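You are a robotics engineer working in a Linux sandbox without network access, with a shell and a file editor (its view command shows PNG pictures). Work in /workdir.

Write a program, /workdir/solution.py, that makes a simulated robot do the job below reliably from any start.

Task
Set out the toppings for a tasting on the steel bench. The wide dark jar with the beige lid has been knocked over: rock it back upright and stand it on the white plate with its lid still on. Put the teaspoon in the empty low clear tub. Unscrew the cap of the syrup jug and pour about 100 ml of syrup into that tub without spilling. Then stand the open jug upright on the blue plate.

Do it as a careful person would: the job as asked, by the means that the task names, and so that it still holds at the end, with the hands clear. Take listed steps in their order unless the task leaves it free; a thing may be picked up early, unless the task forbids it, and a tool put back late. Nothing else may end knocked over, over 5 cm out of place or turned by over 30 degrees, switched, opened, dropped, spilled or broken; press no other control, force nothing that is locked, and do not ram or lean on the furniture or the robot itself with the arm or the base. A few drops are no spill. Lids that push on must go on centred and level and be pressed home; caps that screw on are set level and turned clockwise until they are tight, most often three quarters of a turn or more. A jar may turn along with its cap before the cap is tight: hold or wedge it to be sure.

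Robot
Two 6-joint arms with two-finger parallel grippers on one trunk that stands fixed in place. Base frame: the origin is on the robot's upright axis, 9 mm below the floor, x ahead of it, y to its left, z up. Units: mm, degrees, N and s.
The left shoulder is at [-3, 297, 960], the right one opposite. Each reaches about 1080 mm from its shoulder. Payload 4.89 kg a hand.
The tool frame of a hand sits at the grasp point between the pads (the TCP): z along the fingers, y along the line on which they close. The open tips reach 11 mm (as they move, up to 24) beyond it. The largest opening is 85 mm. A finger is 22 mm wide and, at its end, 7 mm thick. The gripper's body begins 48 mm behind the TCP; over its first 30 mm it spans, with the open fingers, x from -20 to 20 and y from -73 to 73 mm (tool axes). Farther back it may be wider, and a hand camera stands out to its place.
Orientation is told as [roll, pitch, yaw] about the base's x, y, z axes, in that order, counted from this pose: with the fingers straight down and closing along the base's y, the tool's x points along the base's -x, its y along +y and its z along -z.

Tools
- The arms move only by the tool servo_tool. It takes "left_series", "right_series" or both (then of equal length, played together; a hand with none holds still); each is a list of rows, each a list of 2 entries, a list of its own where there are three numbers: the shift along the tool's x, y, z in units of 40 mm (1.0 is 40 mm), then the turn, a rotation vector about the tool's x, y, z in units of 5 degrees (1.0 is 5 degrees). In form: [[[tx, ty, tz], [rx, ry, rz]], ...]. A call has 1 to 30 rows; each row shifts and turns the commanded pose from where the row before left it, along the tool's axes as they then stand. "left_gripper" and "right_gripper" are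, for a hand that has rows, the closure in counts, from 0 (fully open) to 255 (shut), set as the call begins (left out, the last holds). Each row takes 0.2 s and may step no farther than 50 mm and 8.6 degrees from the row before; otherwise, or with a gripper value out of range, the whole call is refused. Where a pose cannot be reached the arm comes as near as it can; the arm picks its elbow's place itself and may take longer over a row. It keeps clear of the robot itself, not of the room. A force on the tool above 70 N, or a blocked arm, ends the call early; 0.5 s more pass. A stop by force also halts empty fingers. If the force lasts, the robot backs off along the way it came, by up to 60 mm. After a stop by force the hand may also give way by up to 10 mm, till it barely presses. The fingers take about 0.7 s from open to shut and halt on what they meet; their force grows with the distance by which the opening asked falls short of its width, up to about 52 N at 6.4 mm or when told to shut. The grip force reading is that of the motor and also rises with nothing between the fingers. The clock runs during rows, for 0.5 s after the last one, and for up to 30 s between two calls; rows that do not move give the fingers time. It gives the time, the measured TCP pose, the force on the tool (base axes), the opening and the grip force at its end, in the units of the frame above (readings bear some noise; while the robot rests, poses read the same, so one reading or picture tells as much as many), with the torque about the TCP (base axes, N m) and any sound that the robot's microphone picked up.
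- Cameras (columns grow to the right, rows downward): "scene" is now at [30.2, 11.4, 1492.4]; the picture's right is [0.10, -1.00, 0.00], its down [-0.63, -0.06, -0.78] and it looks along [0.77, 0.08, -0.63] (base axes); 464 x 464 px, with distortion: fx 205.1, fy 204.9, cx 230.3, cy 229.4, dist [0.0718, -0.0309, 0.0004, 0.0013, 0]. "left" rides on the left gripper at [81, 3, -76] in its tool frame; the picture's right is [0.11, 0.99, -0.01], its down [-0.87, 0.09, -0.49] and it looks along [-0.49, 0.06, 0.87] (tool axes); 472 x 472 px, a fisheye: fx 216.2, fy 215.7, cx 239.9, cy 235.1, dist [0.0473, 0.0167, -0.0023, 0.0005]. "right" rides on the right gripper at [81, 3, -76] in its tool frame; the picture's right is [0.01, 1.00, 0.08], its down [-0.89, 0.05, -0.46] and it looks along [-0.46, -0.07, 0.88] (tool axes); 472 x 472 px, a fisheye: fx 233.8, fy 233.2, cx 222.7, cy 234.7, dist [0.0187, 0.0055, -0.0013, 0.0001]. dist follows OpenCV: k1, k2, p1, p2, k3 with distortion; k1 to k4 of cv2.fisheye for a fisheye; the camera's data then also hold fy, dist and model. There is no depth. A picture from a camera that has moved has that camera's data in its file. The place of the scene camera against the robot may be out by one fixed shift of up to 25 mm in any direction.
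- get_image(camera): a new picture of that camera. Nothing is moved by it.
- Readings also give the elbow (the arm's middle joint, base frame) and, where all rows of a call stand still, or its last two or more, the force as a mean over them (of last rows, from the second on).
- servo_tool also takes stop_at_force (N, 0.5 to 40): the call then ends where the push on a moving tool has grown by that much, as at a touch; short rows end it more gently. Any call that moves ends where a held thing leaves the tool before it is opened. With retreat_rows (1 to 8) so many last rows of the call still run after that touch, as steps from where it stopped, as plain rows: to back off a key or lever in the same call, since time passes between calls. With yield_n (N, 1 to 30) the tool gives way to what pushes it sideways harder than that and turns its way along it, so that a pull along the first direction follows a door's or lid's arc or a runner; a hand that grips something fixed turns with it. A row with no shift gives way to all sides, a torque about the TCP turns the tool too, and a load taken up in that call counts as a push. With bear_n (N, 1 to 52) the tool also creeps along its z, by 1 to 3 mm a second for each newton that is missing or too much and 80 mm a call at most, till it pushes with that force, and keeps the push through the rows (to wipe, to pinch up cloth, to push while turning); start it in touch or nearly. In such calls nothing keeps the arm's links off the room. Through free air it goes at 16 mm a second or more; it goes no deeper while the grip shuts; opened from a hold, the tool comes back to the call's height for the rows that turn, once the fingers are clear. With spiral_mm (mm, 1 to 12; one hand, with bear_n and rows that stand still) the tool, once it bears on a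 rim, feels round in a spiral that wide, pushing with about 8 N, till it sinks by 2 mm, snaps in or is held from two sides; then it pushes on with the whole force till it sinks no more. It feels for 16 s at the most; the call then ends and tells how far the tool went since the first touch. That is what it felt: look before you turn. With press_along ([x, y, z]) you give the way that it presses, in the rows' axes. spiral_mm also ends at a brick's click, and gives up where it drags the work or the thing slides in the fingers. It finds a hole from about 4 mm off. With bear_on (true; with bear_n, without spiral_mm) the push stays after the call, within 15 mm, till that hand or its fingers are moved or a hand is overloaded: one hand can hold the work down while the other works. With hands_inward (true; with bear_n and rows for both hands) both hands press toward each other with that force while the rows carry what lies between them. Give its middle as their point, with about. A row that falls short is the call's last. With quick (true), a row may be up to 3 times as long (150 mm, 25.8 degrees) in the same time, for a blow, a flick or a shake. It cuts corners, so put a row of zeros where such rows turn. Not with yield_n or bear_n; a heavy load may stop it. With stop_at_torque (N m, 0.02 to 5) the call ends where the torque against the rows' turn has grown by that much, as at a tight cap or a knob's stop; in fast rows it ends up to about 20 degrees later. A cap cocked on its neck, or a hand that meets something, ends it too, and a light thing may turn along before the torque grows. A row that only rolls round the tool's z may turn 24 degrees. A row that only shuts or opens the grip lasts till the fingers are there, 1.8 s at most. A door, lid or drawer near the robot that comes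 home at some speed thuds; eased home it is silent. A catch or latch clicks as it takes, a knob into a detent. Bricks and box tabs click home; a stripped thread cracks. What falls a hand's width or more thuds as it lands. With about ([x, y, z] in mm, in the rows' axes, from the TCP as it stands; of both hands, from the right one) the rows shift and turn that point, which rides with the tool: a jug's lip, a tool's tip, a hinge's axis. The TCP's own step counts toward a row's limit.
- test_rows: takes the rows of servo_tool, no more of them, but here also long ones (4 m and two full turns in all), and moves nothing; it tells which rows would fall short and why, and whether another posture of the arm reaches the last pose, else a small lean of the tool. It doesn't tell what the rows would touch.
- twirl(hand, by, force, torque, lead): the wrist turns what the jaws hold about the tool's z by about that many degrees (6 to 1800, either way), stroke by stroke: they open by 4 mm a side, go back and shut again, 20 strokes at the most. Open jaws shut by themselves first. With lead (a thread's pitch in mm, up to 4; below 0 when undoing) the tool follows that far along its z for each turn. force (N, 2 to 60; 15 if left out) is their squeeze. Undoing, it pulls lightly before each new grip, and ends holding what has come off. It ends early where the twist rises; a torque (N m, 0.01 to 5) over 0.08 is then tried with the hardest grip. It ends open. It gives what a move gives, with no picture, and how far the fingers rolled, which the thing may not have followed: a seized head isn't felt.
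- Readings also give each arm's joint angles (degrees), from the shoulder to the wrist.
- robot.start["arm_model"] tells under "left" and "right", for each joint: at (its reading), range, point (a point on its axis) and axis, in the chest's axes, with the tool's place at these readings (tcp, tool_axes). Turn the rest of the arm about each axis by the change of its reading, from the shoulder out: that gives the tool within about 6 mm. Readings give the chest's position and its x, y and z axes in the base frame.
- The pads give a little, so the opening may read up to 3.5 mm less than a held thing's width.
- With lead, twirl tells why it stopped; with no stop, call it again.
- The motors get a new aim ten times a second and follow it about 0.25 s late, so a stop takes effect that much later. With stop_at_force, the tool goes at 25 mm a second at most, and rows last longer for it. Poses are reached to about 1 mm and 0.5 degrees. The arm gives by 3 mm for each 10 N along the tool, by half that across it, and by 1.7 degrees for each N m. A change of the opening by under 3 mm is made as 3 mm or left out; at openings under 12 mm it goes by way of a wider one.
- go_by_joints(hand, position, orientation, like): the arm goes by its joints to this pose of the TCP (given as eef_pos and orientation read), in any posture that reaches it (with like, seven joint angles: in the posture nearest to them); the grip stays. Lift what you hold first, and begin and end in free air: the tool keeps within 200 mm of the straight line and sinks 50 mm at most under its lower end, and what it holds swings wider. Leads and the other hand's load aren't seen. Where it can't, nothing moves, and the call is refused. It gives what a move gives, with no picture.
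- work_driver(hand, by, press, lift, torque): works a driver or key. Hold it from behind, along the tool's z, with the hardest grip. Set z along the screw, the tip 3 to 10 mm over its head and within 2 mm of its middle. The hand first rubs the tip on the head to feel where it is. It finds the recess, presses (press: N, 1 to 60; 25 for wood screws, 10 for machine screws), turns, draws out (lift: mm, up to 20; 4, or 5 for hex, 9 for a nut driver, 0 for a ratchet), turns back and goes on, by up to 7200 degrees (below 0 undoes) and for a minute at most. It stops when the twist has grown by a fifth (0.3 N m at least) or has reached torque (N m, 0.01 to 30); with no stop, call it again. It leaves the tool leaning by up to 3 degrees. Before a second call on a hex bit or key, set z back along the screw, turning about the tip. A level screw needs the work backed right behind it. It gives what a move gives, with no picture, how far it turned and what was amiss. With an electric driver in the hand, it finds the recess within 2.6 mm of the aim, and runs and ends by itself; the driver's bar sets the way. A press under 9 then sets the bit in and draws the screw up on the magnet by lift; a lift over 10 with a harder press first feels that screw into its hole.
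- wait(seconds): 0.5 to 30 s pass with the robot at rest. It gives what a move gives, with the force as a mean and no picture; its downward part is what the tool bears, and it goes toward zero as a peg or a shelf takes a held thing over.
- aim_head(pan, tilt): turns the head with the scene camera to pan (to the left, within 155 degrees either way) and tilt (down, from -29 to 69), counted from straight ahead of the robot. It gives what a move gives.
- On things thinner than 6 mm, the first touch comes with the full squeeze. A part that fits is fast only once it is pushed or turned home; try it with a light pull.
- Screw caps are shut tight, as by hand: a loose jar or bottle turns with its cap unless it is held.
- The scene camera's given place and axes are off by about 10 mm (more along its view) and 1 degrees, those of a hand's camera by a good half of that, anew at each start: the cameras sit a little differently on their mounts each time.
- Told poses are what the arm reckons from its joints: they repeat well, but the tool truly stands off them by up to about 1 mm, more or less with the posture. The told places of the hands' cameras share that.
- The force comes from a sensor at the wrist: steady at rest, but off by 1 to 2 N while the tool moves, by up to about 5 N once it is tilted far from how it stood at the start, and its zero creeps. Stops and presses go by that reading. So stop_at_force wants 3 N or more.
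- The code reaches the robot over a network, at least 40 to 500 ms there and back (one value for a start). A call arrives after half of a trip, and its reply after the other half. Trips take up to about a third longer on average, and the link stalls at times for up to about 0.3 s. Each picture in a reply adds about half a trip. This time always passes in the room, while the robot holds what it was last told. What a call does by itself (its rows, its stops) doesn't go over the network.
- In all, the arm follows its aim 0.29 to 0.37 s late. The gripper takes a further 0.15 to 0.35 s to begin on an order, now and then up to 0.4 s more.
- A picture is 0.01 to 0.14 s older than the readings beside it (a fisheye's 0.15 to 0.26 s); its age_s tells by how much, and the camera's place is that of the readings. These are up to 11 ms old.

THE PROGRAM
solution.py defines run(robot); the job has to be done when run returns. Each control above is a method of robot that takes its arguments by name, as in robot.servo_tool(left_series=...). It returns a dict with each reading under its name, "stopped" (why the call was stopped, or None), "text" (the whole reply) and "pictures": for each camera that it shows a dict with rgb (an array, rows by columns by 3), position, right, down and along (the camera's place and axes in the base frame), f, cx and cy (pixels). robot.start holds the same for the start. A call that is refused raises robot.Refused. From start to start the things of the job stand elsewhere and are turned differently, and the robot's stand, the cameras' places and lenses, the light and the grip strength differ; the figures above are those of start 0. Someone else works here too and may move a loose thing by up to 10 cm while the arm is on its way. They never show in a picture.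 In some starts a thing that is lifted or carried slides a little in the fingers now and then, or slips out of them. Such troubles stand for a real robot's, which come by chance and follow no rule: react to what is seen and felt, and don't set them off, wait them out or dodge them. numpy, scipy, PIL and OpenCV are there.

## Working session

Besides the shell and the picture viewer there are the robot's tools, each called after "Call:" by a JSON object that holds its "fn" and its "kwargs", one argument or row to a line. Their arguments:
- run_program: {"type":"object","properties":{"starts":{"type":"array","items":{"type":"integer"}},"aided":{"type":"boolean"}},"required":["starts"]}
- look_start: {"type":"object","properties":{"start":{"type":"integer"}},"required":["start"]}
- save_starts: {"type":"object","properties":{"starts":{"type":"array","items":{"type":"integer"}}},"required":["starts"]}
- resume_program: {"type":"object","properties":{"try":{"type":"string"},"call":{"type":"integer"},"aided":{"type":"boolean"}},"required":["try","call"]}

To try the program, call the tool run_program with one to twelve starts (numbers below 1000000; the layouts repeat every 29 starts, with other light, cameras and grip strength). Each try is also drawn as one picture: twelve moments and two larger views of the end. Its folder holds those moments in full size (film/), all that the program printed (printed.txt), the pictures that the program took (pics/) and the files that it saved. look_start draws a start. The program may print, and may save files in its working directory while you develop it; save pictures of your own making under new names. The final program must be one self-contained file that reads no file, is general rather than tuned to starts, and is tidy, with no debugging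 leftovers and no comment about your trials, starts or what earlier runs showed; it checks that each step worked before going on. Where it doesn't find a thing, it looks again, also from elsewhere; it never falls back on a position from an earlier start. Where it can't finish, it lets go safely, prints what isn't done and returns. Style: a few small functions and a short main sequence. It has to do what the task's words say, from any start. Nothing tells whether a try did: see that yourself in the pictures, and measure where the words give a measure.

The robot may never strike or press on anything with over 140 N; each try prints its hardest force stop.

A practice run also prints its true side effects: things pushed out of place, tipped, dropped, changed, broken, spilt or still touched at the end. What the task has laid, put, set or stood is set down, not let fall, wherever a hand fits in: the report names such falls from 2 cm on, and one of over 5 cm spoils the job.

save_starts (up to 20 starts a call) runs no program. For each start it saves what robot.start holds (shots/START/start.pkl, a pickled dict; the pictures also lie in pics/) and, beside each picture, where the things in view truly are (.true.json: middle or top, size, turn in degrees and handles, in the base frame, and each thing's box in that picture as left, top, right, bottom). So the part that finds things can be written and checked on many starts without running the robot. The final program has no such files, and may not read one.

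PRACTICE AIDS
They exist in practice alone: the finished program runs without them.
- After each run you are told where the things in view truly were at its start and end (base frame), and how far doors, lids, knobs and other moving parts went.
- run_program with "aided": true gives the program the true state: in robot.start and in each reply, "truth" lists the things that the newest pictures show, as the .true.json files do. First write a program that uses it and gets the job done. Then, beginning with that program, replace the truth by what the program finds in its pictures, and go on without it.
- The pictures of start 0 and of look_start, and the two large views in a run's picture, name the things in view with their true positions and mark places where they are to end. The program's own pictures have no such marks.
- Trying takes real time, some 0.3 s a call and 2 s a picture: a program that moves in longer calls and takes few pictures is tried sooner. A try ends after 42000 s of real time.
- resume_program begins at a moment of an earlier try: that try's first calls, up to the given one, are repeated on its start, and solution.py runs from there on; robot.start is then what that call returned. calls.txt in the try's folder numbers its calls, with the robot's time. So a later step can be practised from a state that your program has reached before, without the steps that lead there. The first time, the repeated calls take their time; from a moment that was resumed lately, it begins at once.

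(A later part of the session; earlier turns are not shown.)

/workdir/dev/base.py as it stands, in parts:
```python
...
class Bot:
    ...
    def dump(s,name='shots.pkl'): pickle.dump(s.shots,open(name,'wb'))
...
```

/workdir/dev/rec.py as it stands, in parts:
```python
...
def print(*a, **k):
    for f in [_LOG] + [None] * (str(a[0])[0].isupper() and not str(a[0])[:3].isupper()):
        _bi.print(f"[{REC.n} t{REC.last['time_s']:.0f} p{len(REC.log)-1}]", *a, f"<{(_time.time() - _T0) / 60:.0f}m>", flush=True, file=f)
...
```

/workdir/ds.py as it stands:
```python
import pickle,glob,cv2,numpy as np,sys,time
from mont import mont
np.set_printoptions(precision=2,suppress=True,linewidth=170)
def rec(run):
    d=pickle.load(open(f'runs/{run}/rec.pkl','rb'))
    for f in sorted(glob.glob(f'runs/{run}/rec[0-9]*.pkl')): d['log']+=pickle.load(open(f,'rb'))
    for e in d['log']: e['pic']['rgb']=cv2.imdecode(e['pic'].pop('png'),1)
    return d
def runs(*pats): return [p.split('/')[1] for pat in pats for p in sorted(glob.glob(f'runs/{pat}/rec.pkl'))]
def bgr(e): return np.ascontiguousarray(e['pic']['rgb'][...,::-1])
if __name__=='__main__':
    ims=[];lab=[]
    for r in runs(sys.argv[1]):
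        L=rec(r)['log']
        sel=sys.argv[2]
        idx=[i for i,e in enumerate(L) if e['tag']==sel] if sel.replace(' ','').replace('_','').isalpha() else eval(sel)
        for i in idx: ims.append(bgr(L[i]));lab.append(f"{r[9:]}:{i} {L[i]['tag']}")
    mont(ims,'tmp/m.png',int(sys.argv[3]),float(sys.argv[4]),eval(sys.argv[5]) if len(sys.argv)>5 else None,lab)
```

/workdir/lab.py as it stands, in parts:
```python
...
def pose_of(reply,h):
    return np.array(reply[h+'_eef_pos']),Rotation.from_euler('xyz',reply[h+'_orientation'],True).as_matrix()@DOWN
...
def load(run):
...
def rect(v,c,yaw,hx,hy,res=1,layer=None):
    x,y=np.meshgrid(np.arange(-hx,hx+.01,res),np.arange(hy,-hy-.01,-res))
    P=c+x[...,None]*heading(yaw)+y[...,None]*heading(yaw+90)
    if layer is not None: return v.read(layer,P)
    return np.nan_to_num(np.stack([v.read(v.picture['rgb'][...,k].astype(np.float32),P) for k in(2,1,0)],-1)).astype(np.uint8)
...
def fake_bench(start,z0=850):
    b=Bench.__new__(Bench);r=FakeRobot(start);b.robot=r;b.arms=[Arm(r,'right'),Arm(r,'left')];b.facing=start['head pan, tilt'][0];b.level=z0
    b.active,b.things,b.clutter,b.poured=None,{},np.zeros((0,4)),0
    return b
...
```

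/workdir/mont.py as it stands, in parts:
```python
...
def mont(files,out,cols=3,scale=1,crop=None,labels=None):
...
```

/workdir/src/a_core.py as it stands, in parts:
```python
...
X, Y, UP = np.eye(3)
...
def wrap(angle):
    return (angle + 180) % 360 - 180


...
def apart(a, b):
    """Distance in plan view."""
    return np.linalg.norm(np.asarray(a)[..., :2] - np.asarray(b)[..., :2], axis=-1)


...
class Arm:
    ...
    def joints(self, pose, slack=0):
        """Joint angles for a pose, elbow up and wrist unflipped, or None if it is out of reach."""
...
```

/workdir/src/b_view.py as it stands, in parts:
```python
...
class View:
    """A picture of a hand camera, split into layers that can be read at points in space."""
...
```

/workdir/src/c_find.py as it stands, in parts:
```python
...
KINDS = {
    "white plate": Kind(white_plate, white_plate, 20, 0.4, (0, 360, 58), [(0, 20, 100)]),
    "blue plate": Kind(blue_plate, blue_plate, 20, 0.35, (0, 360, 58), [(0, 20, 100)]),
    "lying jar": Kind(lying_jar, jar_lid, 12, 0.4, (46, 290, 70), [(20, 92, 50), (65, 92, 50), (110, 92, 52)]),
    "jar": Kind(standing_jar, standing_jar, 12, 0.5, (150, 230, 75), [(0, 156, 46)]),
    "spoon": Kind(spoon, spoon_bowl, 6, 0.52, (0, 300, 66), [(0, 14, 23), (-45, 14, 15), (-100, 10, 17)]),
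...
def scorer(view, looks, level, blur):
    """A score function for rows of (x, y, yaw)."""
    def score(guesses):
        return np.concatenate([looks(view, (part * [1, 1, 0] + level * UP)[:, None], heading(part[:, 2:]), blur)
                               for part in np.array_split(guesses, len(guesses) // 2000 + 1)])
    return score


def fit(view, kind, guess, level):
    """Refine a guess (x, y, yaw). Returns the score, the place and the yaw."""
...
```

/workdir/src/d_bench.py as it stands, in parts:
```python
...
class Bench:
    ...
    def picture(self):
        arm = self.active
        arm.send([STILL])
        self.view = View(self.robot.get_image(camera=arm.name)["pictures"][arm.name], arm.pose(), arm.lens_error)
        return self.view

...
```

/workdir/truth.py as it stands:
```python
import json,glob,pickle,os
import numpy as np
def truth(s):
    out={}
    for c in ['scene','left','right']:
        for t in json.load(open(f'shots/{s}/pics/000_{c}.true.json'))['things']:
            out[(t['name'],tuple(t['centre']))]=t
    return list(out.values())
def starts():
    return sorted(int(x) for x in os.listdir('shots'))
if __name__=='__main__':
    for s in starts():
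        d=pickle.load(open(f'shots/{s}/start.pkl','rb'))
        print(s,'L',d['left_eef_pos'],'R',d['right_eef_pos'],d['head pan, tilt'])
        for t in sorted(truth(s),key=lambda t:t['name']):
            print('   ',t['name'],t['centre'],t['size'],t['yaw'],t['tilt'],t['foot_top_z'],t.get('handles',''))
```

Call:
{"fn": "run_program", "kwargs": {
  "starts": [1,3,5,12,13,17],
  "aided": true
}}

```text
start 1: the program ran to its end; ended at 145 s after 68 calls; force stops 0; side effects: none; picture: runs/038_start1/film.png
truly, at the start (base frame, mm): hazelnut spread jar middle [879.0, 170.0, 901.0], turned 78.0 degrees; side plate middle [815.0, 454.0, 865.0], turned -91.0 degrees; maple syrup jug middle [833.0, -11.0, 958.0], turned 165.0 degrees; portion tub middle [741.0, -433.0, 886.0], turned -108.0 degrees; side plate middle [1009.0, -75.0, 865.0], turned 2.0 degrees; teaspoon middle [945.0, -224.0, 862.0], turned 17.0 degrees; jug cap middle [836.0, -12.0, 1053.0], turned 165.0 degrees
truly, at the end (base frame, mm): hazelnut spread jar middle [896.0, 177.0, 901.0], turned 83.0 degrees; side plate middle [815.0, 454.0, 865.0], turned -91.0 degrees; maple syrup jug middle [833.0, -11.0, 958.0], turned 165.0 degrees; portion tub middle [741.0, -433.0, 886.0], turned -108.0 degrees; side plate middle [1009.0, -75.0, 865.0], turned 2.0 degrees; teaspoon middle [945.0, -224.0, 862.0], turned 17.0 degrees
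truly, parts that move: sample drawer slides from 0 (shut) to 360 (open) mm: 0 at the start, 0 to 0 on the way, 0 at the end; shop scale tare button slides from 0 (shut) to 2 (open) mm: -0 at the start, -0 to -0 on the way, -0 at the end; ticket drawer slides from 0 (shut) to 360 (open) mm: 0 at the start, 0 to 0 on the way, 0 at the end; sealer time dial turns from 0 (shut) to 180 (open) degrees: 0 at the start, 0 to 0 on the way, 0 at the end; sealer arm turns from 0 (shut) to 20 (open) degrees: -0 at the start, -0 to -0 on the way, -0 at the end
[67 t140 p16] Stopping, as done. Not done: standing the jar on the white plate; putting the spoon in the tub; unscrewing the cap; pouring the syrup; standing the jug on the blue plate. <4m>

start 3: the program ran to its end; ended at 199 s after 92 calls; force stops 0; side effects: none; picture: runs/038_start3/film.png
truly, at the start (base frame, mm): hazelnut spread jar middle [795.0, 159.0, 888.0], turned 73.0 degrees; side plate middle [677.0, 445.0, 851.0], turned -3.0 degrees; maple syrup jug middle [698.0, 73.0, 944.0], turned -161.0 degrees; portion tub middle [663.0, -164.0, 872.0], turned -44.0 degrees; side plate middle [911.0, -124.0, 851.0], turned -18.0 degrees; teaspoon middle [774.0, -620.0, 849.0], turned -82.0 degrees; jug cap middle [702.0, 74.0, 1039.0], turned -161.0 degrees
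truly, at the end (base frame, mm): hazelnut spread jar middle [808.0, 149.0, 888.0], turned 72.0 degrees; side plate middle [677.0, 445.0, 851.0], turned -3.0 degrees; maple syrup jug middle [692.0, -15.0, 944.0], turned -162.0 degrees; portion tub middle [663.0, -164.0, 872.0], turned -44.0 degrees; side plate middle [911.0, -124.0, 851.0], turned -18.0 degrees; teaspoon middle [774.0, -620.0, 849.0], turned -82.0 degrees
truly, parts that move: sample drawer slides from 0 (shut) to 360 (open) mm: 0 at the start, 0 to 0 on the way, 0 at the end; sealer arm turns from 0 (shut) to 20 (open) degrees: -0 at the start, -0 to -0 on the way, -0 at the end; sealer time dial turns from 0 (shut) to 180 (open) degrees: 0 at the start, 0 to 0 on the way, 0 at the end; ticket drawer slides from 0 (shut) to 360 (open) mm: 0 at the start, 0 to 0 on the way, 0 at the end; shop scale tare button slides from 0 (shut) to 2 (open) mm: -0 at the start, -0 to -0 on the way, -0 at the end
[67 t154 p14] Looking again, as the jug was in the way. <4m>
[91 t192 p21] Stopping, as done. Not done: standing the jar on the white plate; putting the spoon in the tub; unscrewing the cap; pouring the syrup; standing the jug on the blue plate. <5m>

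start 5: the program ran to its end; ended at 198 s after 88 calls; force stops 0; side effects: none; picture: runs/038_start5/film.png
truly, at the start (base frame, mm): hazelnut spread jar middle [806.0, 14.0, 895.0], turned -85.0 degrees; side plate middle [898.0, 188.0, 859.0], turned 96.0 degrees; maple syrup jug middle [850.0, -75.0, 951.0], turned 51.0 degrees; portion tub middle [758.0, -331.0, 879.0], turned -173.0 degrees; side plate middle [943.0, -308.0, 859.0], turned -102.0 degrees; teaspoon middle [726.0, -518.0, 856.0], turned -4.0 degrees; jar lid middle [736.0, 7.0, 895.0], turned -85.0 degrees; jug cap middle [848.0, -78.0, 1047.0], turned 96.0 degrees
truly, at the end (base frame, mm): hazelnut spread jar middle [805.0, 12.0, 895.0], turned -86.0 degrees; side plate middle [898.0, 188.0, 859.0], turned 96.0 degrees; maple syrup jug middle [932.0, -126.0, 951.0], turned 51.0 degrees; portion tub middle [758.0, -331.0, 879.0], turned -173.0 degrees; side plate middle [943.0, -308.0, 859.0], turned -102.0 degrees; teaspoon middle [726.0, -518.0, 856.0], turned -4.0 degrees
truly, parts that move: sample drawer slides from 0 (shut) to 360 (open) mm: 0 at the start, 0 to 0 on the way, 0 at the end; shop scale tare button slides from 0 (shut) to 2 (open) mm: -0 at the start, -0 to -0 on the way, -0 at the end; sealer time dial turns from 0 (shut) to 180 (open) degrees: 0 at the start, 0 to 0 on the way, 0 at the end; sealer arm turns from 0 (shut) to 20 (open) degrees: -0 at the start, -0 to -0 on the way, -0 at the end
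[63 t146 p14] Looking again, as the jug was in the way. <4m>
[86 t189 p20] Stopping, as done. Not done: standing the jar on the white plate; putting the spoon in the tub; unscrewing the cap; pouring the syrup; standing the jug on the blue plate. <5m>

start 12: the program ran to its end; ended at 137 s after 73 calls; force stops 0; side effects: none; picture: runs/038_start12/film.png
truly, at the start (base frame, mm): hazelnut spread jar middle [865.0, 169.0, 892.0], turned 84.0 degrees; side plate middle [821.0, 312.0, 857.0], turned 17.0 degrees; maple syrup jug middle [698.0, -120.0, 949.0], turned -135.0 degrees; portion tub middle [747.0, -425.0, 877.0], turned 167.0 degrees; side plate middle [1014.0, -201.0, 857.0], turned 113.0 degrees; teaspoon middle [909.0, -380.0, 854.0], turned -5.0 degrees; jug cap middle [701.0, -117.0, 1045.0], turned -120.0 degrees
truly, at the end (base frame, mm): hazelnut spread jar middle [847.0, 177.0, 893.0], turned 86.0 degrees; side plate middle [821.0, 316.0, 857.0], turned 16.0 degrees; maple syrup jug middle [698.0, -120.0, 949.0], turned -135.0 degrees; portion tub middle [747.0, -425.0, 877.0], turned 167.0 degrees; side plate middle [1014.0, -201.0, 857.0], turned 113.0 degrees; teaspoon middle [909.0, -380.0, 854.0], turned -5.0 degrees
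truly, parts that move: sample drawer slides from 0 (shut) to 360 (open) mm: 0 at the start, 0 to 0 on the way, 0 at the end; sealer time dial turns from 0 (shut) to 180 (open) degrees: 0 at the start, 0 to 0 on the way, 0 at the end; sealer arm turns from 0 (shut) to 20 (open) degrees: -0 at the start, -0 to -0 on the way, -0 at the end; shop scale tare button slides from 0 (shut) to 2 (open) mm: -0 at the start, -0 to -0 on the way, -0 at the end
[50 t105 p12] Looking again, as no arm has a way to move the lying jar. <2m>
[72 t132 p18] Stopping, as done. Not done: standing the jar on the white plate; putting the spoon in the tub; unscrewing the cap; pouring the syrup; standing the jug on the blue plate. <3m>

start 13: the program ran to its end; ended at 114 s after 65 calls; force stops 0; side effects: none; picture: runs/038_start13/film.png
truly, at the start (base frame, mm): hazelnut spread jar middle [846.0, -165.0, 900.0], turned 43.0 degrees; side plate middle [949.0, 112.0, 865.0], turned 26.0 degrees; maple syrup jug middle [678.0, -343.0, 957.0], turned 106.0 degrees; portion tub middle [493.0, -482.0, 885.0], turned 159.0 degrees; side plate middle [843.0, -485.0, 865.0], turned 154.0 degrees; teaspoon middle [797.0, -686.0, 862.0], turned -42.0 degrees; jug cap middle [679.0, -347.0, 1053.0], turned 106.0 degrees
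truly, at the end (base frame, mm): hazelnut spread jar middle [861.0, -158.0, 901.0], turned 43.0 degrees; side plate middle [949.0, 112.0, 865.0], turned 26.0 degrees; maple syrup jug middle [678.0, -343.0, 957.0], turned 106.0 degrees; portion tub middle [493.0, -482.0, 885.0], turned 159.0 degrees; side plate middle [843.0, -485.0, 865.0], turned 154.0 degrees; teaspoon middle [797.0, -686.0, 862.0], turned -42.0 degrees; jug cap middle [679.0, -347.0, 1053.0], turned 106.0 degrees
truly, parts that move: sealer arm turns from 0 (shut) to 20 (open) degrees: -0 at the start, -0 to -0 on the way, -0 at the end; sealer time dial turns from 0 (shut) to 180 (open) degrees: 0 at the start, 0 to 0 on the way, 0 at the end; sample drawer slides from 0 (shut) to 360 (open) mm: 0 at the start, 0 to 0 on the way, 0 at the end; shop scale tare button slides from 0 (shut) to 2 (open) mm: -0 at the start, -0 to -0 on the way, -0 at the end
[64 t109 p17] Stopping, as done. Not done: standing the jar on the white plate; putting the spoon in the tub; unscrewing the cap; pouring the syrup; standing the jug on the blue plate. <3m>

start 17: the program ran to its end; ended at 204 s after 109 calls; force stops 0; side effects: none; picture: runs/038_start17/film.png
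truly, at the start (base frame, mm): hazelnut spread jar middle [817.0, 145.0, 904.0], turned -93.0 degrees; side plate middle [762.0, 558.0, 868.0], turned 29.0 degrees; maple syrup jug middle [744.0, 61.0, 961.0], turned 61.0 degrees; portion tub middle [702.0, -171.0, 888.0], turned -162.0 degrees; side plate middle [1050.0, -154.0, 868.0], turned 161.0 degrees; teaspoon middle [884.0, -577.0, 865.0], turned 172.0 degrees
truly, at the end (base frame, mm): hazelnut spread jar middle [904.0, 140.0, 936.0], turned -25.0 degrees; side plate middle [762.0, 558.0, 868.0], turned 29.0 degrees; maple syrup jug middle [776.0, -46.0, 961.0], turned 60.0 degrees; portion tub middle [702.0, -171.0, 888.0], turned -162.0 degrees; side plate middle [1050.0, -154.0, 868.0], turned 161.0 degrees; teaspoon middle [884.0, -577.0, 865.0], turned 172.0 degrees
truly, parts that move: sample drawer slides from 0 (shut) to 360 (open) mm: 0 at the start, 0 to 0 on the way, 0 at the end; shop scale tare button slides from 0 (shut) to 2 (open) mm: -0 at the start, -0 to -0 on the way, -0 at the end; ticket drawer slides from 0 (shut) to 360 (open) mm: 0 at the start, 0 to 0 on the way, 0 at the end; print key slides from 0 (shut) to 2 (open) mm: -0 at the start, -0 to -0 on the way, -0 at the end; sweets key slides from 0 (shut) to 2 (open) mm: -0 at the start, -0 to -0 on the way, -0 at the end; pastry key slides from 0 (shut) to 2 (open) mm: -0 at the start, -0 to -0 on the way, -0 at the end; label printer lid turns from 0 (shut) to 100 (open) degrees: -0 at the start, -0 to -0 on the way, -0 at the end; rolls key slides from 0 (shut) to 2 (open) mm: -0 at the start, -0 to -0 on the way, -0 at the end
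[71 t154 p15] Looking again, as the jug was in the way. <4m>
[108 t199 p28] Stopping, as done. Not done: standing the jar on the white plate; putting the spoon in the tub; unscrewing the cap; pouring the syrup; standing the jug on the blue plate. <6m>
```

```bash
cd /workdir && for s in 1 3 5 12 13 17; do echo "--- $s"; grep "DEV rock\|STOP.*held\|pinch\|hover lying\|approach lying" runs/038_start$s/log.txt | sed 's/ <.*//; s/^\[[^]]*\] //; s/DEV //' | cut -c1-120; done
```

```text
--- 1
approach lying jar left pitch 60
hover lying jar 0.46 [-1.2 -0.6  0. ]
pinch 80.6 18.2
rock 0 0 grip [ -0.2  -4.8 155.8] edge [150.7   3.2   0. ] F [ 0.7  1.3 -0.1] 80.6 18.4
rock 10 10 grip [ -1.3  -3.3 155.6] edge [140.7   2.1  -0.8] F [ 1.7  0.6 -6.4] 80.2 16.9
STOP stopped in row 2 (left hand): the held thing left the tool; the commanded pose is now the measured one
rock 20 0 grip [ 32.7  -8.1 166.7] edge [162.3   7.    0. ] F [ 0.6  0.6 -1.6] 78.3 0.1
--- 3
approach lying jar left pitch 60
hover lying jar 0.53 [-0.6 -0.   0. ]
pinch 80.8 17.9
rock 0 0 grip [ -0.    0.8 151.8] edge [148.3  -0.9   0.4] F [ 1.  -1.8  1. ] 80.8 18.0
rock 10 11 grip [ -1.7   2.5 152.2] edge [137.4  -2.2  -1.5] F [ 1.3 -2.1 -3.6] 80.8 17.2
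rock 20 1 grip [ 44.3   5.2 142.5] edge [137.2  -4.9   0.1] F [ 1.1 -2.1 -3.8] 80.4 29.3
STOP stopped in row 1 (left hand): the held thing left the tool; the commanded pose is now the measured one
rock 30 0 grip [ 49.6   6.7 167.3] edge [163.6  -7.    0.4] F [ 1.7 -3.   0.6] 79.2 0.0
--- 5
approach lying jar left pitch 60
hover lying jar 0.45 [-2.8  2.4  0. ]
pinch 80.8 16.4
rock 0 0 grip [ -1.   -0.2 148.5] edge [144.4   4.    0.4] F [ 1.5 -0.4  3.4] 80.8 16.7
rock 10 10 grip [ -1.2  -0.1 147.9] edge [134.3   4.1  -1.4] F [ 1.7 -0.5 -4.4] 80.8 16.5
STOP stopped in row 4 (left hand): the held thing left the tool; the commanded pose is now the measured one
rock 20 0 grip [ 41.3  -1.2 147.9] edge [143.5   5.1   0.4] F [ 0.6 -0.   0.4] 79.2 0.0
--- 12
approach lying jar left pitch 50
hover lying jar 0.29 [-0.   0.9  0. ]
pinch 81.1 16.9
rock 0 0 grip [ -1.   -2.5 149.5] edge [147.3   3.8   0.5] F [ 3.7 -1.2  0.8] 81.1 17.4
rock 10 10 grip [ -1.4  -2.9 148.6] edge [137.    4.7  -0.3] F [ 6.  -1.2 -4.6] 80.8 16.0
STOP stopped in row 4 (left hand): the held thing left the tool; the commanded pose is now the measured one
rock 20 0 grip [ 45.7   8.8 131.4] edge [129.6  -6.8   0.5] F [ 4.8 -1.1  0.6] 85.2 0.0
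--- 13
approach lying jar right pitch 85
hover lying jar 0.63 [1.5 2.1 0. ]
pinch 81.3 23.8
rock 0 0 grip [ -1.4  -4.4 152.7] edge [147.8   6.9   0.4] F [-1.  -0.6  2.9] 81.3 24.2
rock 10 10 grip [ -1.7  -4.8 150.9] edge [135.7   8.1  -1.4] F [-0.5 -0.6 -5.5] 81.3 22.1
rock 20 21 grip [ -3.6  -5.9 149. ] edge [118.8   9.1  -2.3] F [-0.8 -0.2 -5.1] 80.7 34.5
STOP stopped in row 3 (right hand): the held thing left the tool; the commanded pose is now the measured one
rock 30 0 grip [ 63.1 -19.4 156.2] edge [151.4  22.1   0.4] F [-0.4  0.2  0.6] 78.8 0.1
--- 17
approach lying jar left pitch 60
hover lying jar 0.3 [11.7  0.9  0. ]
pinch 80.6 17.7
rock 0 0 grip [ -0.8   8.  147. ] edge [150.5  -6.3   0.5] F [-3.4 -2.9  3.3] 80.6 18.0
rock 10 10 grip [ -1.2   3.9 147.7] edge [142.   -2.2  -0.3] F [-2.4 -1.7 -3.8] 80.3 32.4
rock 20 9 grip [ -1.1   1.4 148.7] edge [143.8   0.9  22.9] F [-0.9 -1.2 -8.6] 80.3 33.2
rock 30 8 grip [  0.    1.3 148.3] edge [144.8   0.9  44.2] F [-0.7 -1.6 -8.5] 80.3 32.7
rock 40 19 grip [ -0.4   1.2 148.9] edge [129.8   0.6  35.8] F [-1.  -1.2 -8.6] 80.3 32.9
rock 50 29 grip [  0.3   1.9 147.9] edge [111.    0.2  28.7] F [-1.1 -0.4 -8.2] 80.3 32.8
rock 60 40 grip [ -0.9   1.8 148.1] edge [111.4  -0.6  19.4] F [-1.8 -0.5 -7.4] 80.3 33.3
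rock 70 49 grip [  0.    1.8 148.2] edge [115.7  -0.2  10.8] F [-1.1 -0.6 -7.4] 80.3 33.2
rock 80 59 grip [  0.5   2.  148.8] edge [118.1   0.3   1.4] F [-1.  -0.6 -7.5] 80.3 32.7
rock 90 70 grip [ -0.7   1.7 148.5] edge [114.9   0.4  -2.1] F [-3.7  0.7  4.6] 80.3 33.0
```

```bash
cd /workdir && cat plan_test.py plan_draw.py; tail -5 runs/037_start12/log.txt | cut -c1-150; grep "spoon" runs/037_start12/log.txt | cut -c1-150
```

```text
"""planner on true layouts, no simulator"""
exec(open('lab.py').read())
import truth as TR
EDGE=pickle.load(open('tmp/edges.pkl','rb'))
def setup(s,seed=None):
    T=simplify(TR.truth(s));st=pickle.load(open(f'shots/{s}/start.pkl','rb'))
    if not all(k in T for k in('jar','jug','tub','spoon','white')) or len(T['plates'])<2: return None
    b=fake_bench(st,T['z0']);f=lambda k:np.r_[T[k][0][:2],T['z0']]
    b.things={'white plate':(f('white'),0),'blue plate':(f('blue'),0),('lying jar' if T['jar'][2]>45 else 'jar'):(f('jar'),T['jar'][1]),'jug':(f('jug'),T['jug'][1]),'tub':(f('tub'),0),'spoon':(f('spoon')+47*heading(T['spoon'][1]),T['spoon'][1])}
    b.draw_outline(*EDGE[s])
    if seed:
        rng=np.random.default_rng(seed*100+s)
        for n in list(b.things):
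            for k in range(20):
                at,yaw=b.things[n];at=at+rng.uniform(0,70)*heading(rng.uniform(0,360));yaw=yaw+(rng.uniform(-15,15) if 'jar' in n else rng.uniform(-180,180))
                P=posts_of(n,at,yaw);P[:,2]=b.level
                if gap(P,b.posts(n))>15 and cv2.pointPolygonTest(b.outline,at[:2],True)>P[0,3]: b.things[n]=at,yaw;break
        b.draw_outline(*EDGE[s])
    return b
LOG=[]
def carry(bench,name,goals,onto=None):
    plan=planned(bench,lambda posts:plan_carry(bench,name,upright(*bench.things[name]),goals,posts),name,onto)
    arm,g,fr=plan;bench.active=arm
    LOG.append(f"{name}>{(onto or '')[:3]}({arm.name[0]} p{np.degrees(np.arcsin(-g[1][2,2].clip(-1,1))):.0f} h{fr[1][0][2]-bench.level:.0f} d{apart(fr[0][0],fr[-1][0]):.0f})")
    bench.things[name]=fr[-1][0]+np.r_[np.random.normal(0,1.5,2),0],bearing(fr[-1][1][:,0])+np.random.normal(0,3)
_rock=rock_upright
def rock_upright(bench):
    plan=planned(bench,lambda posts:plan_rocking(bench,posts),'lying jar')
    at,yaw=bench.things.pop('lying jar');bench.things['jar']=at+101*heading(yaw),yaw;R=plan[1][0][1]
    LOG.append(f"rock({plan[0].name[0]} p{np.degrees(np.arcsin(-R[2,2])):.0f}{'^' if R[2,0]>0 else ''})")
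def unscrew(bench,rest):
    rest=bench.floor(plan_unscrew(bench,rest)[1][0])
    bench.things['open jug']=bench.things.pop('jug');bench.things['cap']=rest+np.r_[np.random.normal(0,1,2),0],0
    LOG.append('unscrew')
def pour(bench,*a):
    rest=bench.things['cap'][0];arm,st=plan_pour(bench,rest,'tub with spoon','open jug');bench.poured=100
    LOG.append(f"pour({arm.name[0]} az{bearing(bench.things['tub with spoon'][0]-rest)-bench.facing:.0f} p{st} d{apart(rest,bench.things['open jug'][0]):.0f})")
def _locate(b,*names):
    if 'tub' in b.things and 'spoon' in b.things and b.things['spoon'][0][2]>b.level+5: b.things['tub with spoon']=b.things.pop('tub')[0],b.things['spoon'][1]
    return next(n for n in names if n in b.things)
Bench.locate=_locate;Bench.view=property(lambda b:b);syrup_in=lambda b,at:b.poured
if 'pour_syrup' not in globals():
    def pour_syrup(b): pour(b);return True
    def stand_jug(b): return on_plate(b,'open jug','blue plate')
if __name__=='__main__':
    bad=n=0
    for seed in eval(sys.argv[1]):
        for s in TR.starts():
            b=setup(s,seed);LOG.clear();t=time.time()
            if b is None: continue
            try:
                for step in(stand_jar,put_spoon,open_syrup,pour_syrup,stand_jug):
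                    for k in range(6):
                        try:
                            if step(b):break
                        except Trouble as e:
                            if 'in the way' not in str(e): raise
                    else: raise Trouble('loop')
                ok=''
            except Trouble as e: ok='FAIL '+str(e);bad+=1
            n+=1
            if ok or not seed: print(seed,s,'%.0fs'%(time.time()-t),*LOG,ok,flush=True)
    print(bad,'of',n)
import sys
src=open('plan_test.py').read();exec(src[:src.index("if __name__")])
def draw(b):
    im=np.full((330,480,3),255,np.uint8);c=b.spot(780,-50)
    def px(p): q=turn(UP,90-b.facing)@(np.r_[p[:2],0]-c);return int(240+q[0]/2.5),int(165-q[1]/2.5)
    col={'white':(150,150,150),'blue':(255,0,0),'jar':(0,80,120),'jug':(0,0,255),'tub':(0,200,0),'spoon':(0,0,0),'cap':(255,0,255)}
    for n,t in b.things.items():
        for p in posts_of(n,*t): cv2.circle(im,px(p),int(p[3]/2.5),next(v for k,v in col.items() if k in n),2)
    for a in b.arms: cv2.circle(im,px(a.base),int(854/2.5),(200,200,0))
    cv2.polylines(im,[np.int32([px(p[0]) for p in b.outline])],1,(0,200,255))
    cv2.circle(im,px(next(t for n,t in b.things.items() if 'tub' in n)[0]),82,(150,255,150))
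    return im
if __name__=='__main__':
    S=eval(sys.argv[1]);S=[s if type(s)==tuple else (0,s) for s in S]
    mont([draw(setup(s,k)) for k,s in S],'tmp/m.png',4,.9,None,S)
[118 t218 p25] see tub with spoon [ 745.3 -424.2  846.3] 296 err [-1.7  0.8 -0.7]  tilt 0 <5m>
[118 t218 p25] ===== open_syrup <5m>
[121 t221 p26] see tub with spoon [ 745.3 -424.2  846.3] 306 err [-1.7  0.8 -0.7]  tilt 0 <5m>
[124 t225 p27] see jug [ 699.9 -117.8  846.3] 226 err [-0.9 -0.7 -0.7] 1 tilt 0 <5m>
[124 t225 p27] Stopping, as there is no room to pour beside the tub. Not done: unscrewing the cap; pouring the syrup; standing the jug on the blue pla
[35 t74 p9] see spoon [ 955.3 -386.2  844.5] 354 err [-0.5 -2.1 -2.5] -1 tilt 0 <2m>
[92 t167 p20] ===== put_spoon <4m>
[99 t181 p22] see spoon [ 954.5 -383.9  846.3] 355 err [-1.3  0.2 -0.7] 0 tilt 0 <5m>
[99 t181 p22] approach spoon right pitch 90 <5m>
[102 t187 p23] DEV hover spoon 0.82 [-1.4 -1.5  0. ] <5m>
[118 t218 p25] see tub with spoon [ 745.3 -424.2  846.3] 296 err [-1.7  0.8 -0.7]  tilt 0 <5m>
[121 t221 p26] see tub with spoon [ 745.3 -424.2  846.3] 306 err [-1.7  0.8 -0.7]  tilt 0 <5m>
```

```bash
cd /workdir && cat > tmp/sp.py <<'E'
from lab import *
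D=[]
for r in runs('033_*','034_*','035_*','037_*'):
    V,T=load(r);n=0
    for i,v in enumerate(V):
        if v.tag in('tub','tub with spoon') and 'tub' in v.T:
            inside='spoon' in v.T and v.T['spoon'][2]>15
            n+=inside
            if n>3: continue
            D.append((r,i,v.picture,v.pose,v.pose[1].T@(v.eye-v.picture['position']),v.T['tub'][0],v.T['spoon'][1] if inside else None))
    del V
pickle.dump(D,open('tmp/sp.pkl','wb'));print(len(D))
E
python3 tmp/sp.py; cat > tmp/sp2.py <<'E'
from lab import *
D=pickle.load(open('tmp/sp.pkl','rb'));ims=[];lab=[];out={}
for r,i,pic,pose,le,at,yaw in D:
    v=View(pic,pose,le);s,at,_=fit(v,KINDS['tub'],[*at[:2],0],at[2])
    G=np.c_[np.tile(at[:2],(90,1)),np.arange(0,360,4)];sc=(scorer(v,tub_with_spoon,at[2],2.1)(G)-scorer(v,tub,at[2],2.1)(G))/.2+.45
    k=sc.argmax()
    if yaw is None: out.setdefault(r,[]).append(f'empty {sc[k]:.2f}');bad=sc[k]>.35
    else:
        near=abs(wrap(G[:,2]-yaw))<20;out.setdefault(r,[]).append(f'{sc[near].max():.2f}/{sc[~near].max():.2f}');bad=sc[near].max()<max(.6,sc[~near].max()+.1)
    if bad: ims.append(rect(v,at+50*UP,0 if yaw is None else yaw,110,110,1));lab.append(f'{r[1:3]}_{r[9:]}:{i}')
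for r in out: print(r,*out[r],sep=' | ')
if ims: mont(ims[:18],'tmp/m.png',6,1,None,lab)
E
python3 tmp/sp2.py
```

```text
106
033_start0 | empty 0.09 | empty 0.09 | 0.45/0.35
033_start13 | empty 0.11 | empty 0.14 | 0.54/0.41 | 0.50/0.42 | 0.57/0.34
033_start2 | empty 0.10 | empty 0.08 | 0.56/0.43 | 0.61/0.47 | 0.61/0.40
034_start0 | empty 0.13 | empty 0.10 | 0.21/0.27 | 0.03/0.31 | empty 0.07 | 0.24/0.32
034_start13 | empty 0.12
034_start21 | empty 0.17 | empty 0.12 | empty 0.28 | empty 0.28 | 0.82/0.59 | 0.77/0.50 | 0.84/0.52
034_start9 | empty 0.15 | empty 0.30 | empty 0.10 | 1.00/0.47 | 0.97/0.49 | 0.96/0.54
035_start0 | empty 0.09 | empty 0.08 | 0.51/0.36 | 0.53/0.38 | 0.56/0.37
035_start13 | empty 0.12 | empty 0.21 | 0.58/0.36 | 0.60/0.35 | 0.54/0.33
035_start21 | empty 0.14 | empty 0.17 | empty 0.27 | empty 0.28 | 0.82/0.57 | 0.87/0.65 | 0.85/0.62
035_start9 | empty 0.14 | empty 0.10 | 0.96/0.51 | 0.98/0.50 | 0.95/0.53
037_start1 | empty 0.08 | empty 0.11 | 0.69/0.30 | 0.64/0.23 | 0.60/0.31
037_start12 | empty 0.16 | empty 0.32 | 0.30/0.49 | 0.29/0.55
037_start14 | empty 0.14 | empty 0.11 | 0.77/0.49 | 0.73/0.48 | 0.75/0.50
037_start15 | empty 0.10 | empty 0.12 | empty 0.29 | 0.94/0.58 | 0.94/0.69 | 0.92/0.65
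037_start16 | empty 0.14 | empty 0.12 | 0.55/0.39 | 0.57/0.49 | 0.74/0.45
037_start17 | empty 0.11 | empty 0.17 | 0.99/0.60 | 1.02/0.61 | 0.96/0.60
037_start3 | empty 0.13
037_start4 | empty 0.13 | empty 0.09 | 0.52/0.53 | 0.65/0.53 | 0.54/0.51
037_start5 | empty 0.15 | empty 0.37 | 0.63/0.43 | 0.78/0.39 | 0.60/0.48
037_start6 | empty 0.11 | empty 0.27 | 0.89/0.53 | 0.94/0.56 | 0.91/0.51
037_start8 | empty 0.08 | empty 0.33 | 0.58/0.53 | 0.62/0.55 | 0.64/0.53
```

View /workdir/tmp/m.png

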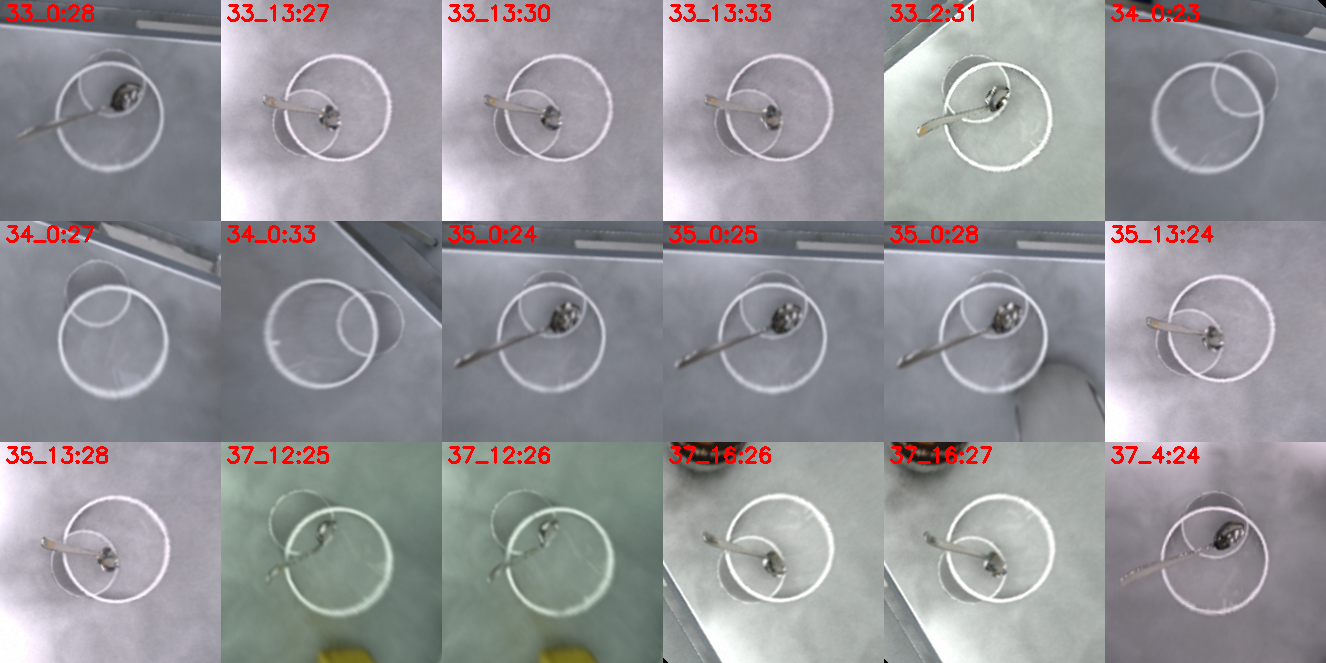

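```bash
cd /workdir && cat > tmp/sp.py <<'E'
from lab import *
D=[]
for r in runs('033_*','034_*','035_*','037_*'):
    V,T=load(r);n=0
    for i,v in enumerate(V):
        if 'tub' in v.T and v.tag!='pour':
            d=v.eye-v.T['tub'][0]
            inside='spoon' in v.T and v.T['spoon'][2]>25 and apart(v.T['spoon'][0],v.T['tub'][0])<40
            if np.hypot(*d[:2])<.35*d[2] and d[2]<430 and v.tag!='target tub':
                n+=1
                if n<3: D.append((r,i,v.picture,v.pose,v.pose[1].T@(v.eye-v.picture['position']),v.T['tub'][0],v.T['spoon'][1] if inside else None))
    del V
pickle.dump(D,open('tmp/sp_top.pkl','wb'));print(len(D))
E
python3 tmp/sp.py; cat > tmp/sp2.py <<'E'
from lab import *
D=pickle.load(open(sys.argv[1],'rb'));ims=[];lab=[];out={}
for r,i,pic,pose,le,at,yaw in D:
    if r=='034_start0' and 'top' not in sys.argv[1]: yaw=None
    v=View(pic,pose,le);s,at,_=fit(v,KINDS['tub'],[*at[:2],0],at[2])
    G=np.c_[np.tile(at[:2],(90,1)),np.arange(0,360,4)];sc=(scorer(v,tub_with_spoon,at[2],2.1)(G)-scorer(v,tub,at[2],2.1)(G))/.2+.45
    k=sc.argmax()
    if yaw is None: out.setdefault(r,[]).append(f'[{s:.2f}] empty {sc[k]:.2f}');bad=sc[k]>.35
    else:
        near=abs(wrap(G[:,2]-yaw))<25;out.setdefault(r,[]).append(f'[{s:.2f} h{(v.eye-at)[2]:.0f}] {sc[near].max():.2f}/{sc[~near].max():.2f}');bad=sc[near].max()<max(.6,sc[~near].max()+.1)
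    if bad or 'top' in sys.argv[1] and r>'035': ims.append(rect(v,at+50*UP,0 if yaw is None else yaw,110,110,1));lab.append(f'{r[1:3]}_{r[9:]}:{i}')
for r in out: print(r,*out[r],sep=' | ')
if ims: mont(ims[:18],'tmp/m.png',6,1,None,lab)
E
python3 tmp/sp2.py tmp/sp_top.pkl
```

```text
37
033_start0 | [0.72] empty 0.03
033_start13 | [0.53] empty 0.02
033_start2 | [0.33] empty 0.08 | [0.14] empty 0.06
034_start0 | [0.72] empty 0.04 | [0.00] empty 0.00
034_start13 | [0.53] empty 0.04
034_start21 | [0.66 h253] 1.13/0.29 | [0.67 h253] 1.01/0.35
035_start0 | [0.72] empty 0.04 | [0.25 h398] 0.68/0.36
035_start13 | [0.53] empty 0.03 | [0.63 h251] 1.04/0.35
035_start21 | [0.23] empty 0.16 | [0.69 h252] 1.20/0.34
035_start9 | [0.40 h400] 1.12/0.35 | [0.41 h356] 1.21/0.42
037_start1 | [0.71 h253] 0.90/0.21
037_start12 | [0.14] empty 0.16
037_start14 | [0.63 h257] 1.02/0.24 | [0.61 h264] 0.51/0.21
037_start15 | [0.66] empty 0.01 | [0.28] empty 0.09
037_start16 | [0.59] empty 0.05 | [0.25 h407] 0.88/0.52
037_start17 | [0.71] empty 0.06 | [0.38 h413] 1.18/0.57
037_start24 | [0.23] empty 0.07
037_start3 | [0.00] empty 0.00
037_start4 | [0.37 h402] 0.99/0.46 | [0.34 h403] 0.92/0.50
037_start5 | [0.42] empty 0.03 | [0.58 h251] 1.09/0.32
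037_start6 | [0.96] empty 0.06 | [0.96] empty 0.02
037_start8 | [0.19] empty 0.07 | [0.48] empty 0.14
```

View /workdir/tmp/m.png

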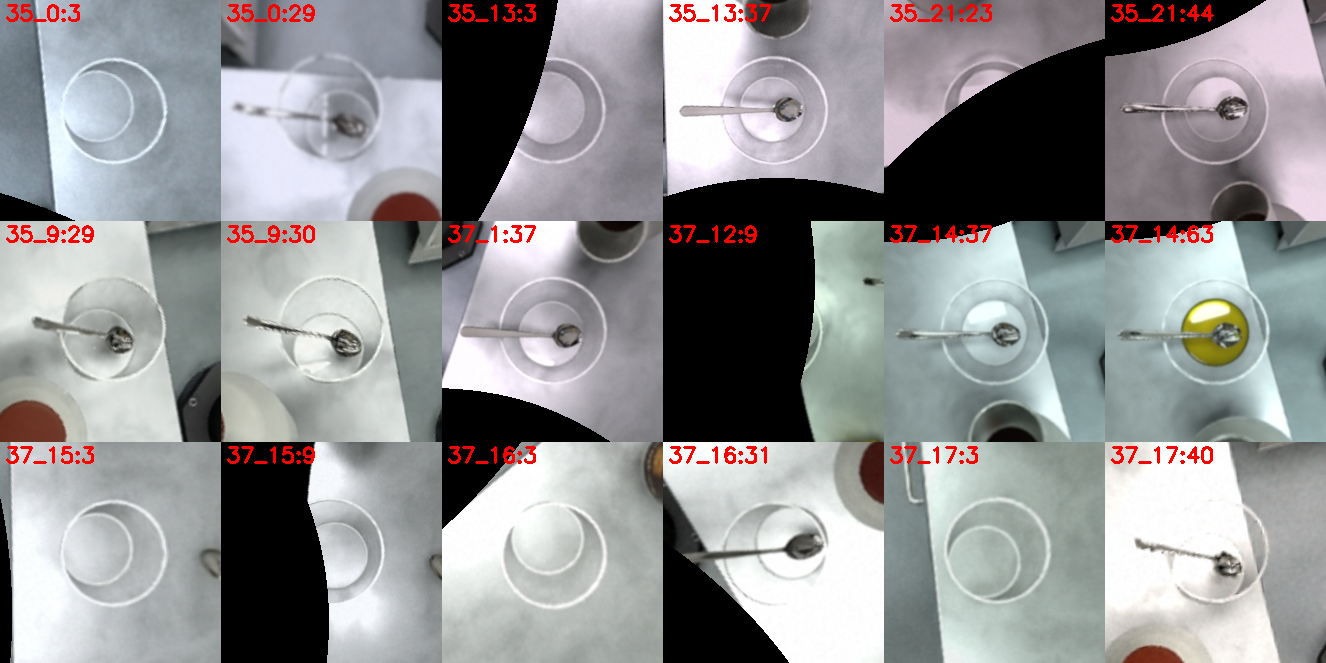

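```bash
cd /workdir && cat > tmp/q.py <<'E'
from lab import *
Q=[]
for r in runs('031_*','033_*','034_*','035_*','037_*'):
    d=pickle.load(open(f'runs/{r}/rec.pkl','rb'));b=fake_bench(d['start'])
    for k,c in d.get('calls',[]):
        for a in b.arms:
            p=pose_of(c,a.name);q=a.joints(p,slack=90);w=apart(p[0]-242*p[1][:,2],a.base)
            bad=any('out of reach' in key and key.startswith(a.name) for key in c)
            Q.append((w,r,k,a.name,q,bad,c[a.name+'_joint angles'],c[a.name+'_elbow']))
Q.sort(key=lambda e:e[0]);seen=set()
for e in Q:
    if (e[1],e[3],round(e[0]/20)) not in seen and (len(seen)<14 or e[5]): seen.add((e[1],e[3],round(e[0]/20)));print(round(e[0]),*e[1:4],e[4].round(0),*e[5::2])
A=np.array([e[4] for e in Q]);print(A.min(0),A.max(0))
E
python3 tmp/q.py; grep -h "NOTE.*reach" runs/*/log.txt | cut -c1-170 | head
```

```text
177 037_start24 32 right [-74. -56. 131. 102.  77. -25.] True [-29.1, -79.1, 1198.0]
210 037_start16 120 right [-113.  -49.  130.   93.   60.  -66.] False [191.0, -124.9, 1236.9]
210 037_start16 117 right [-113.  -49.  130.   93.   60.  -66.] False [189.9, -124.9, 1237.2]
222 037_start24 11 right [-96. -41. 110.  91.  66. -46.] False [98.0, -141.2, 1278.0]
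239 037_start16 12 right [-88. -39. 110.  95.  68. -40.] False [59.0, -155.1, 1293.0]
253 033_start13 104 right [-34. -38. 132. 125.  81. -14.] False [-153.1, -267.2, 1294.9]
254 035_start13 114 right [-34. -38. 132. 126.  82. -13.] False [-153.9, -270.1, 1294.8]
255 034_start13 34 right [-34. -38. 132. 125.  81. -14.] False [-151.1, -268.0, 1296.9]
262 037_start24 8 right [-42. -34. 111. 108.  92.   3.] False [-113.0, -253.2, 1311.1]
283 037_start16 8 right [-38. -31. 109. 110.  93.   4.] False [-107.9, -278.1, 1324.0]
291 037_start24 15 right [-113.  -30.  106.   96.   65.  -49.] False [150.0, -224.2, 1325.9]
304 037_start16 1 right [-47. -24.  85.  61.  90. -47.] False [-52.0, -290.1, 1348.9]
305 035_start13 472 right [  2. -26. 133. 136. 124.  46.] False [-128.1, -420.0, 1341.0]
311 037_start17 370 left [-50. -26.  93.  68.  90. -50.] False [-53.0, 276.1, 1344.0]
865 033_start13 70 left [ 32.  71.   3. 112. 101.  13.] True [395.8, 198.0, 1095.1]
[-113.27  -55.82    0.     38.98   47.64 -168.74] [ 43.11  82.87 133.54 201.95 140.23 169.91]
[32 t53 p9] NOTE right hand out of reach, approached as far as the arm can row 9 (row 9: the arm would meet the robot's body; short by 40.0 mm and 2.0 degrees) <1m>
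```

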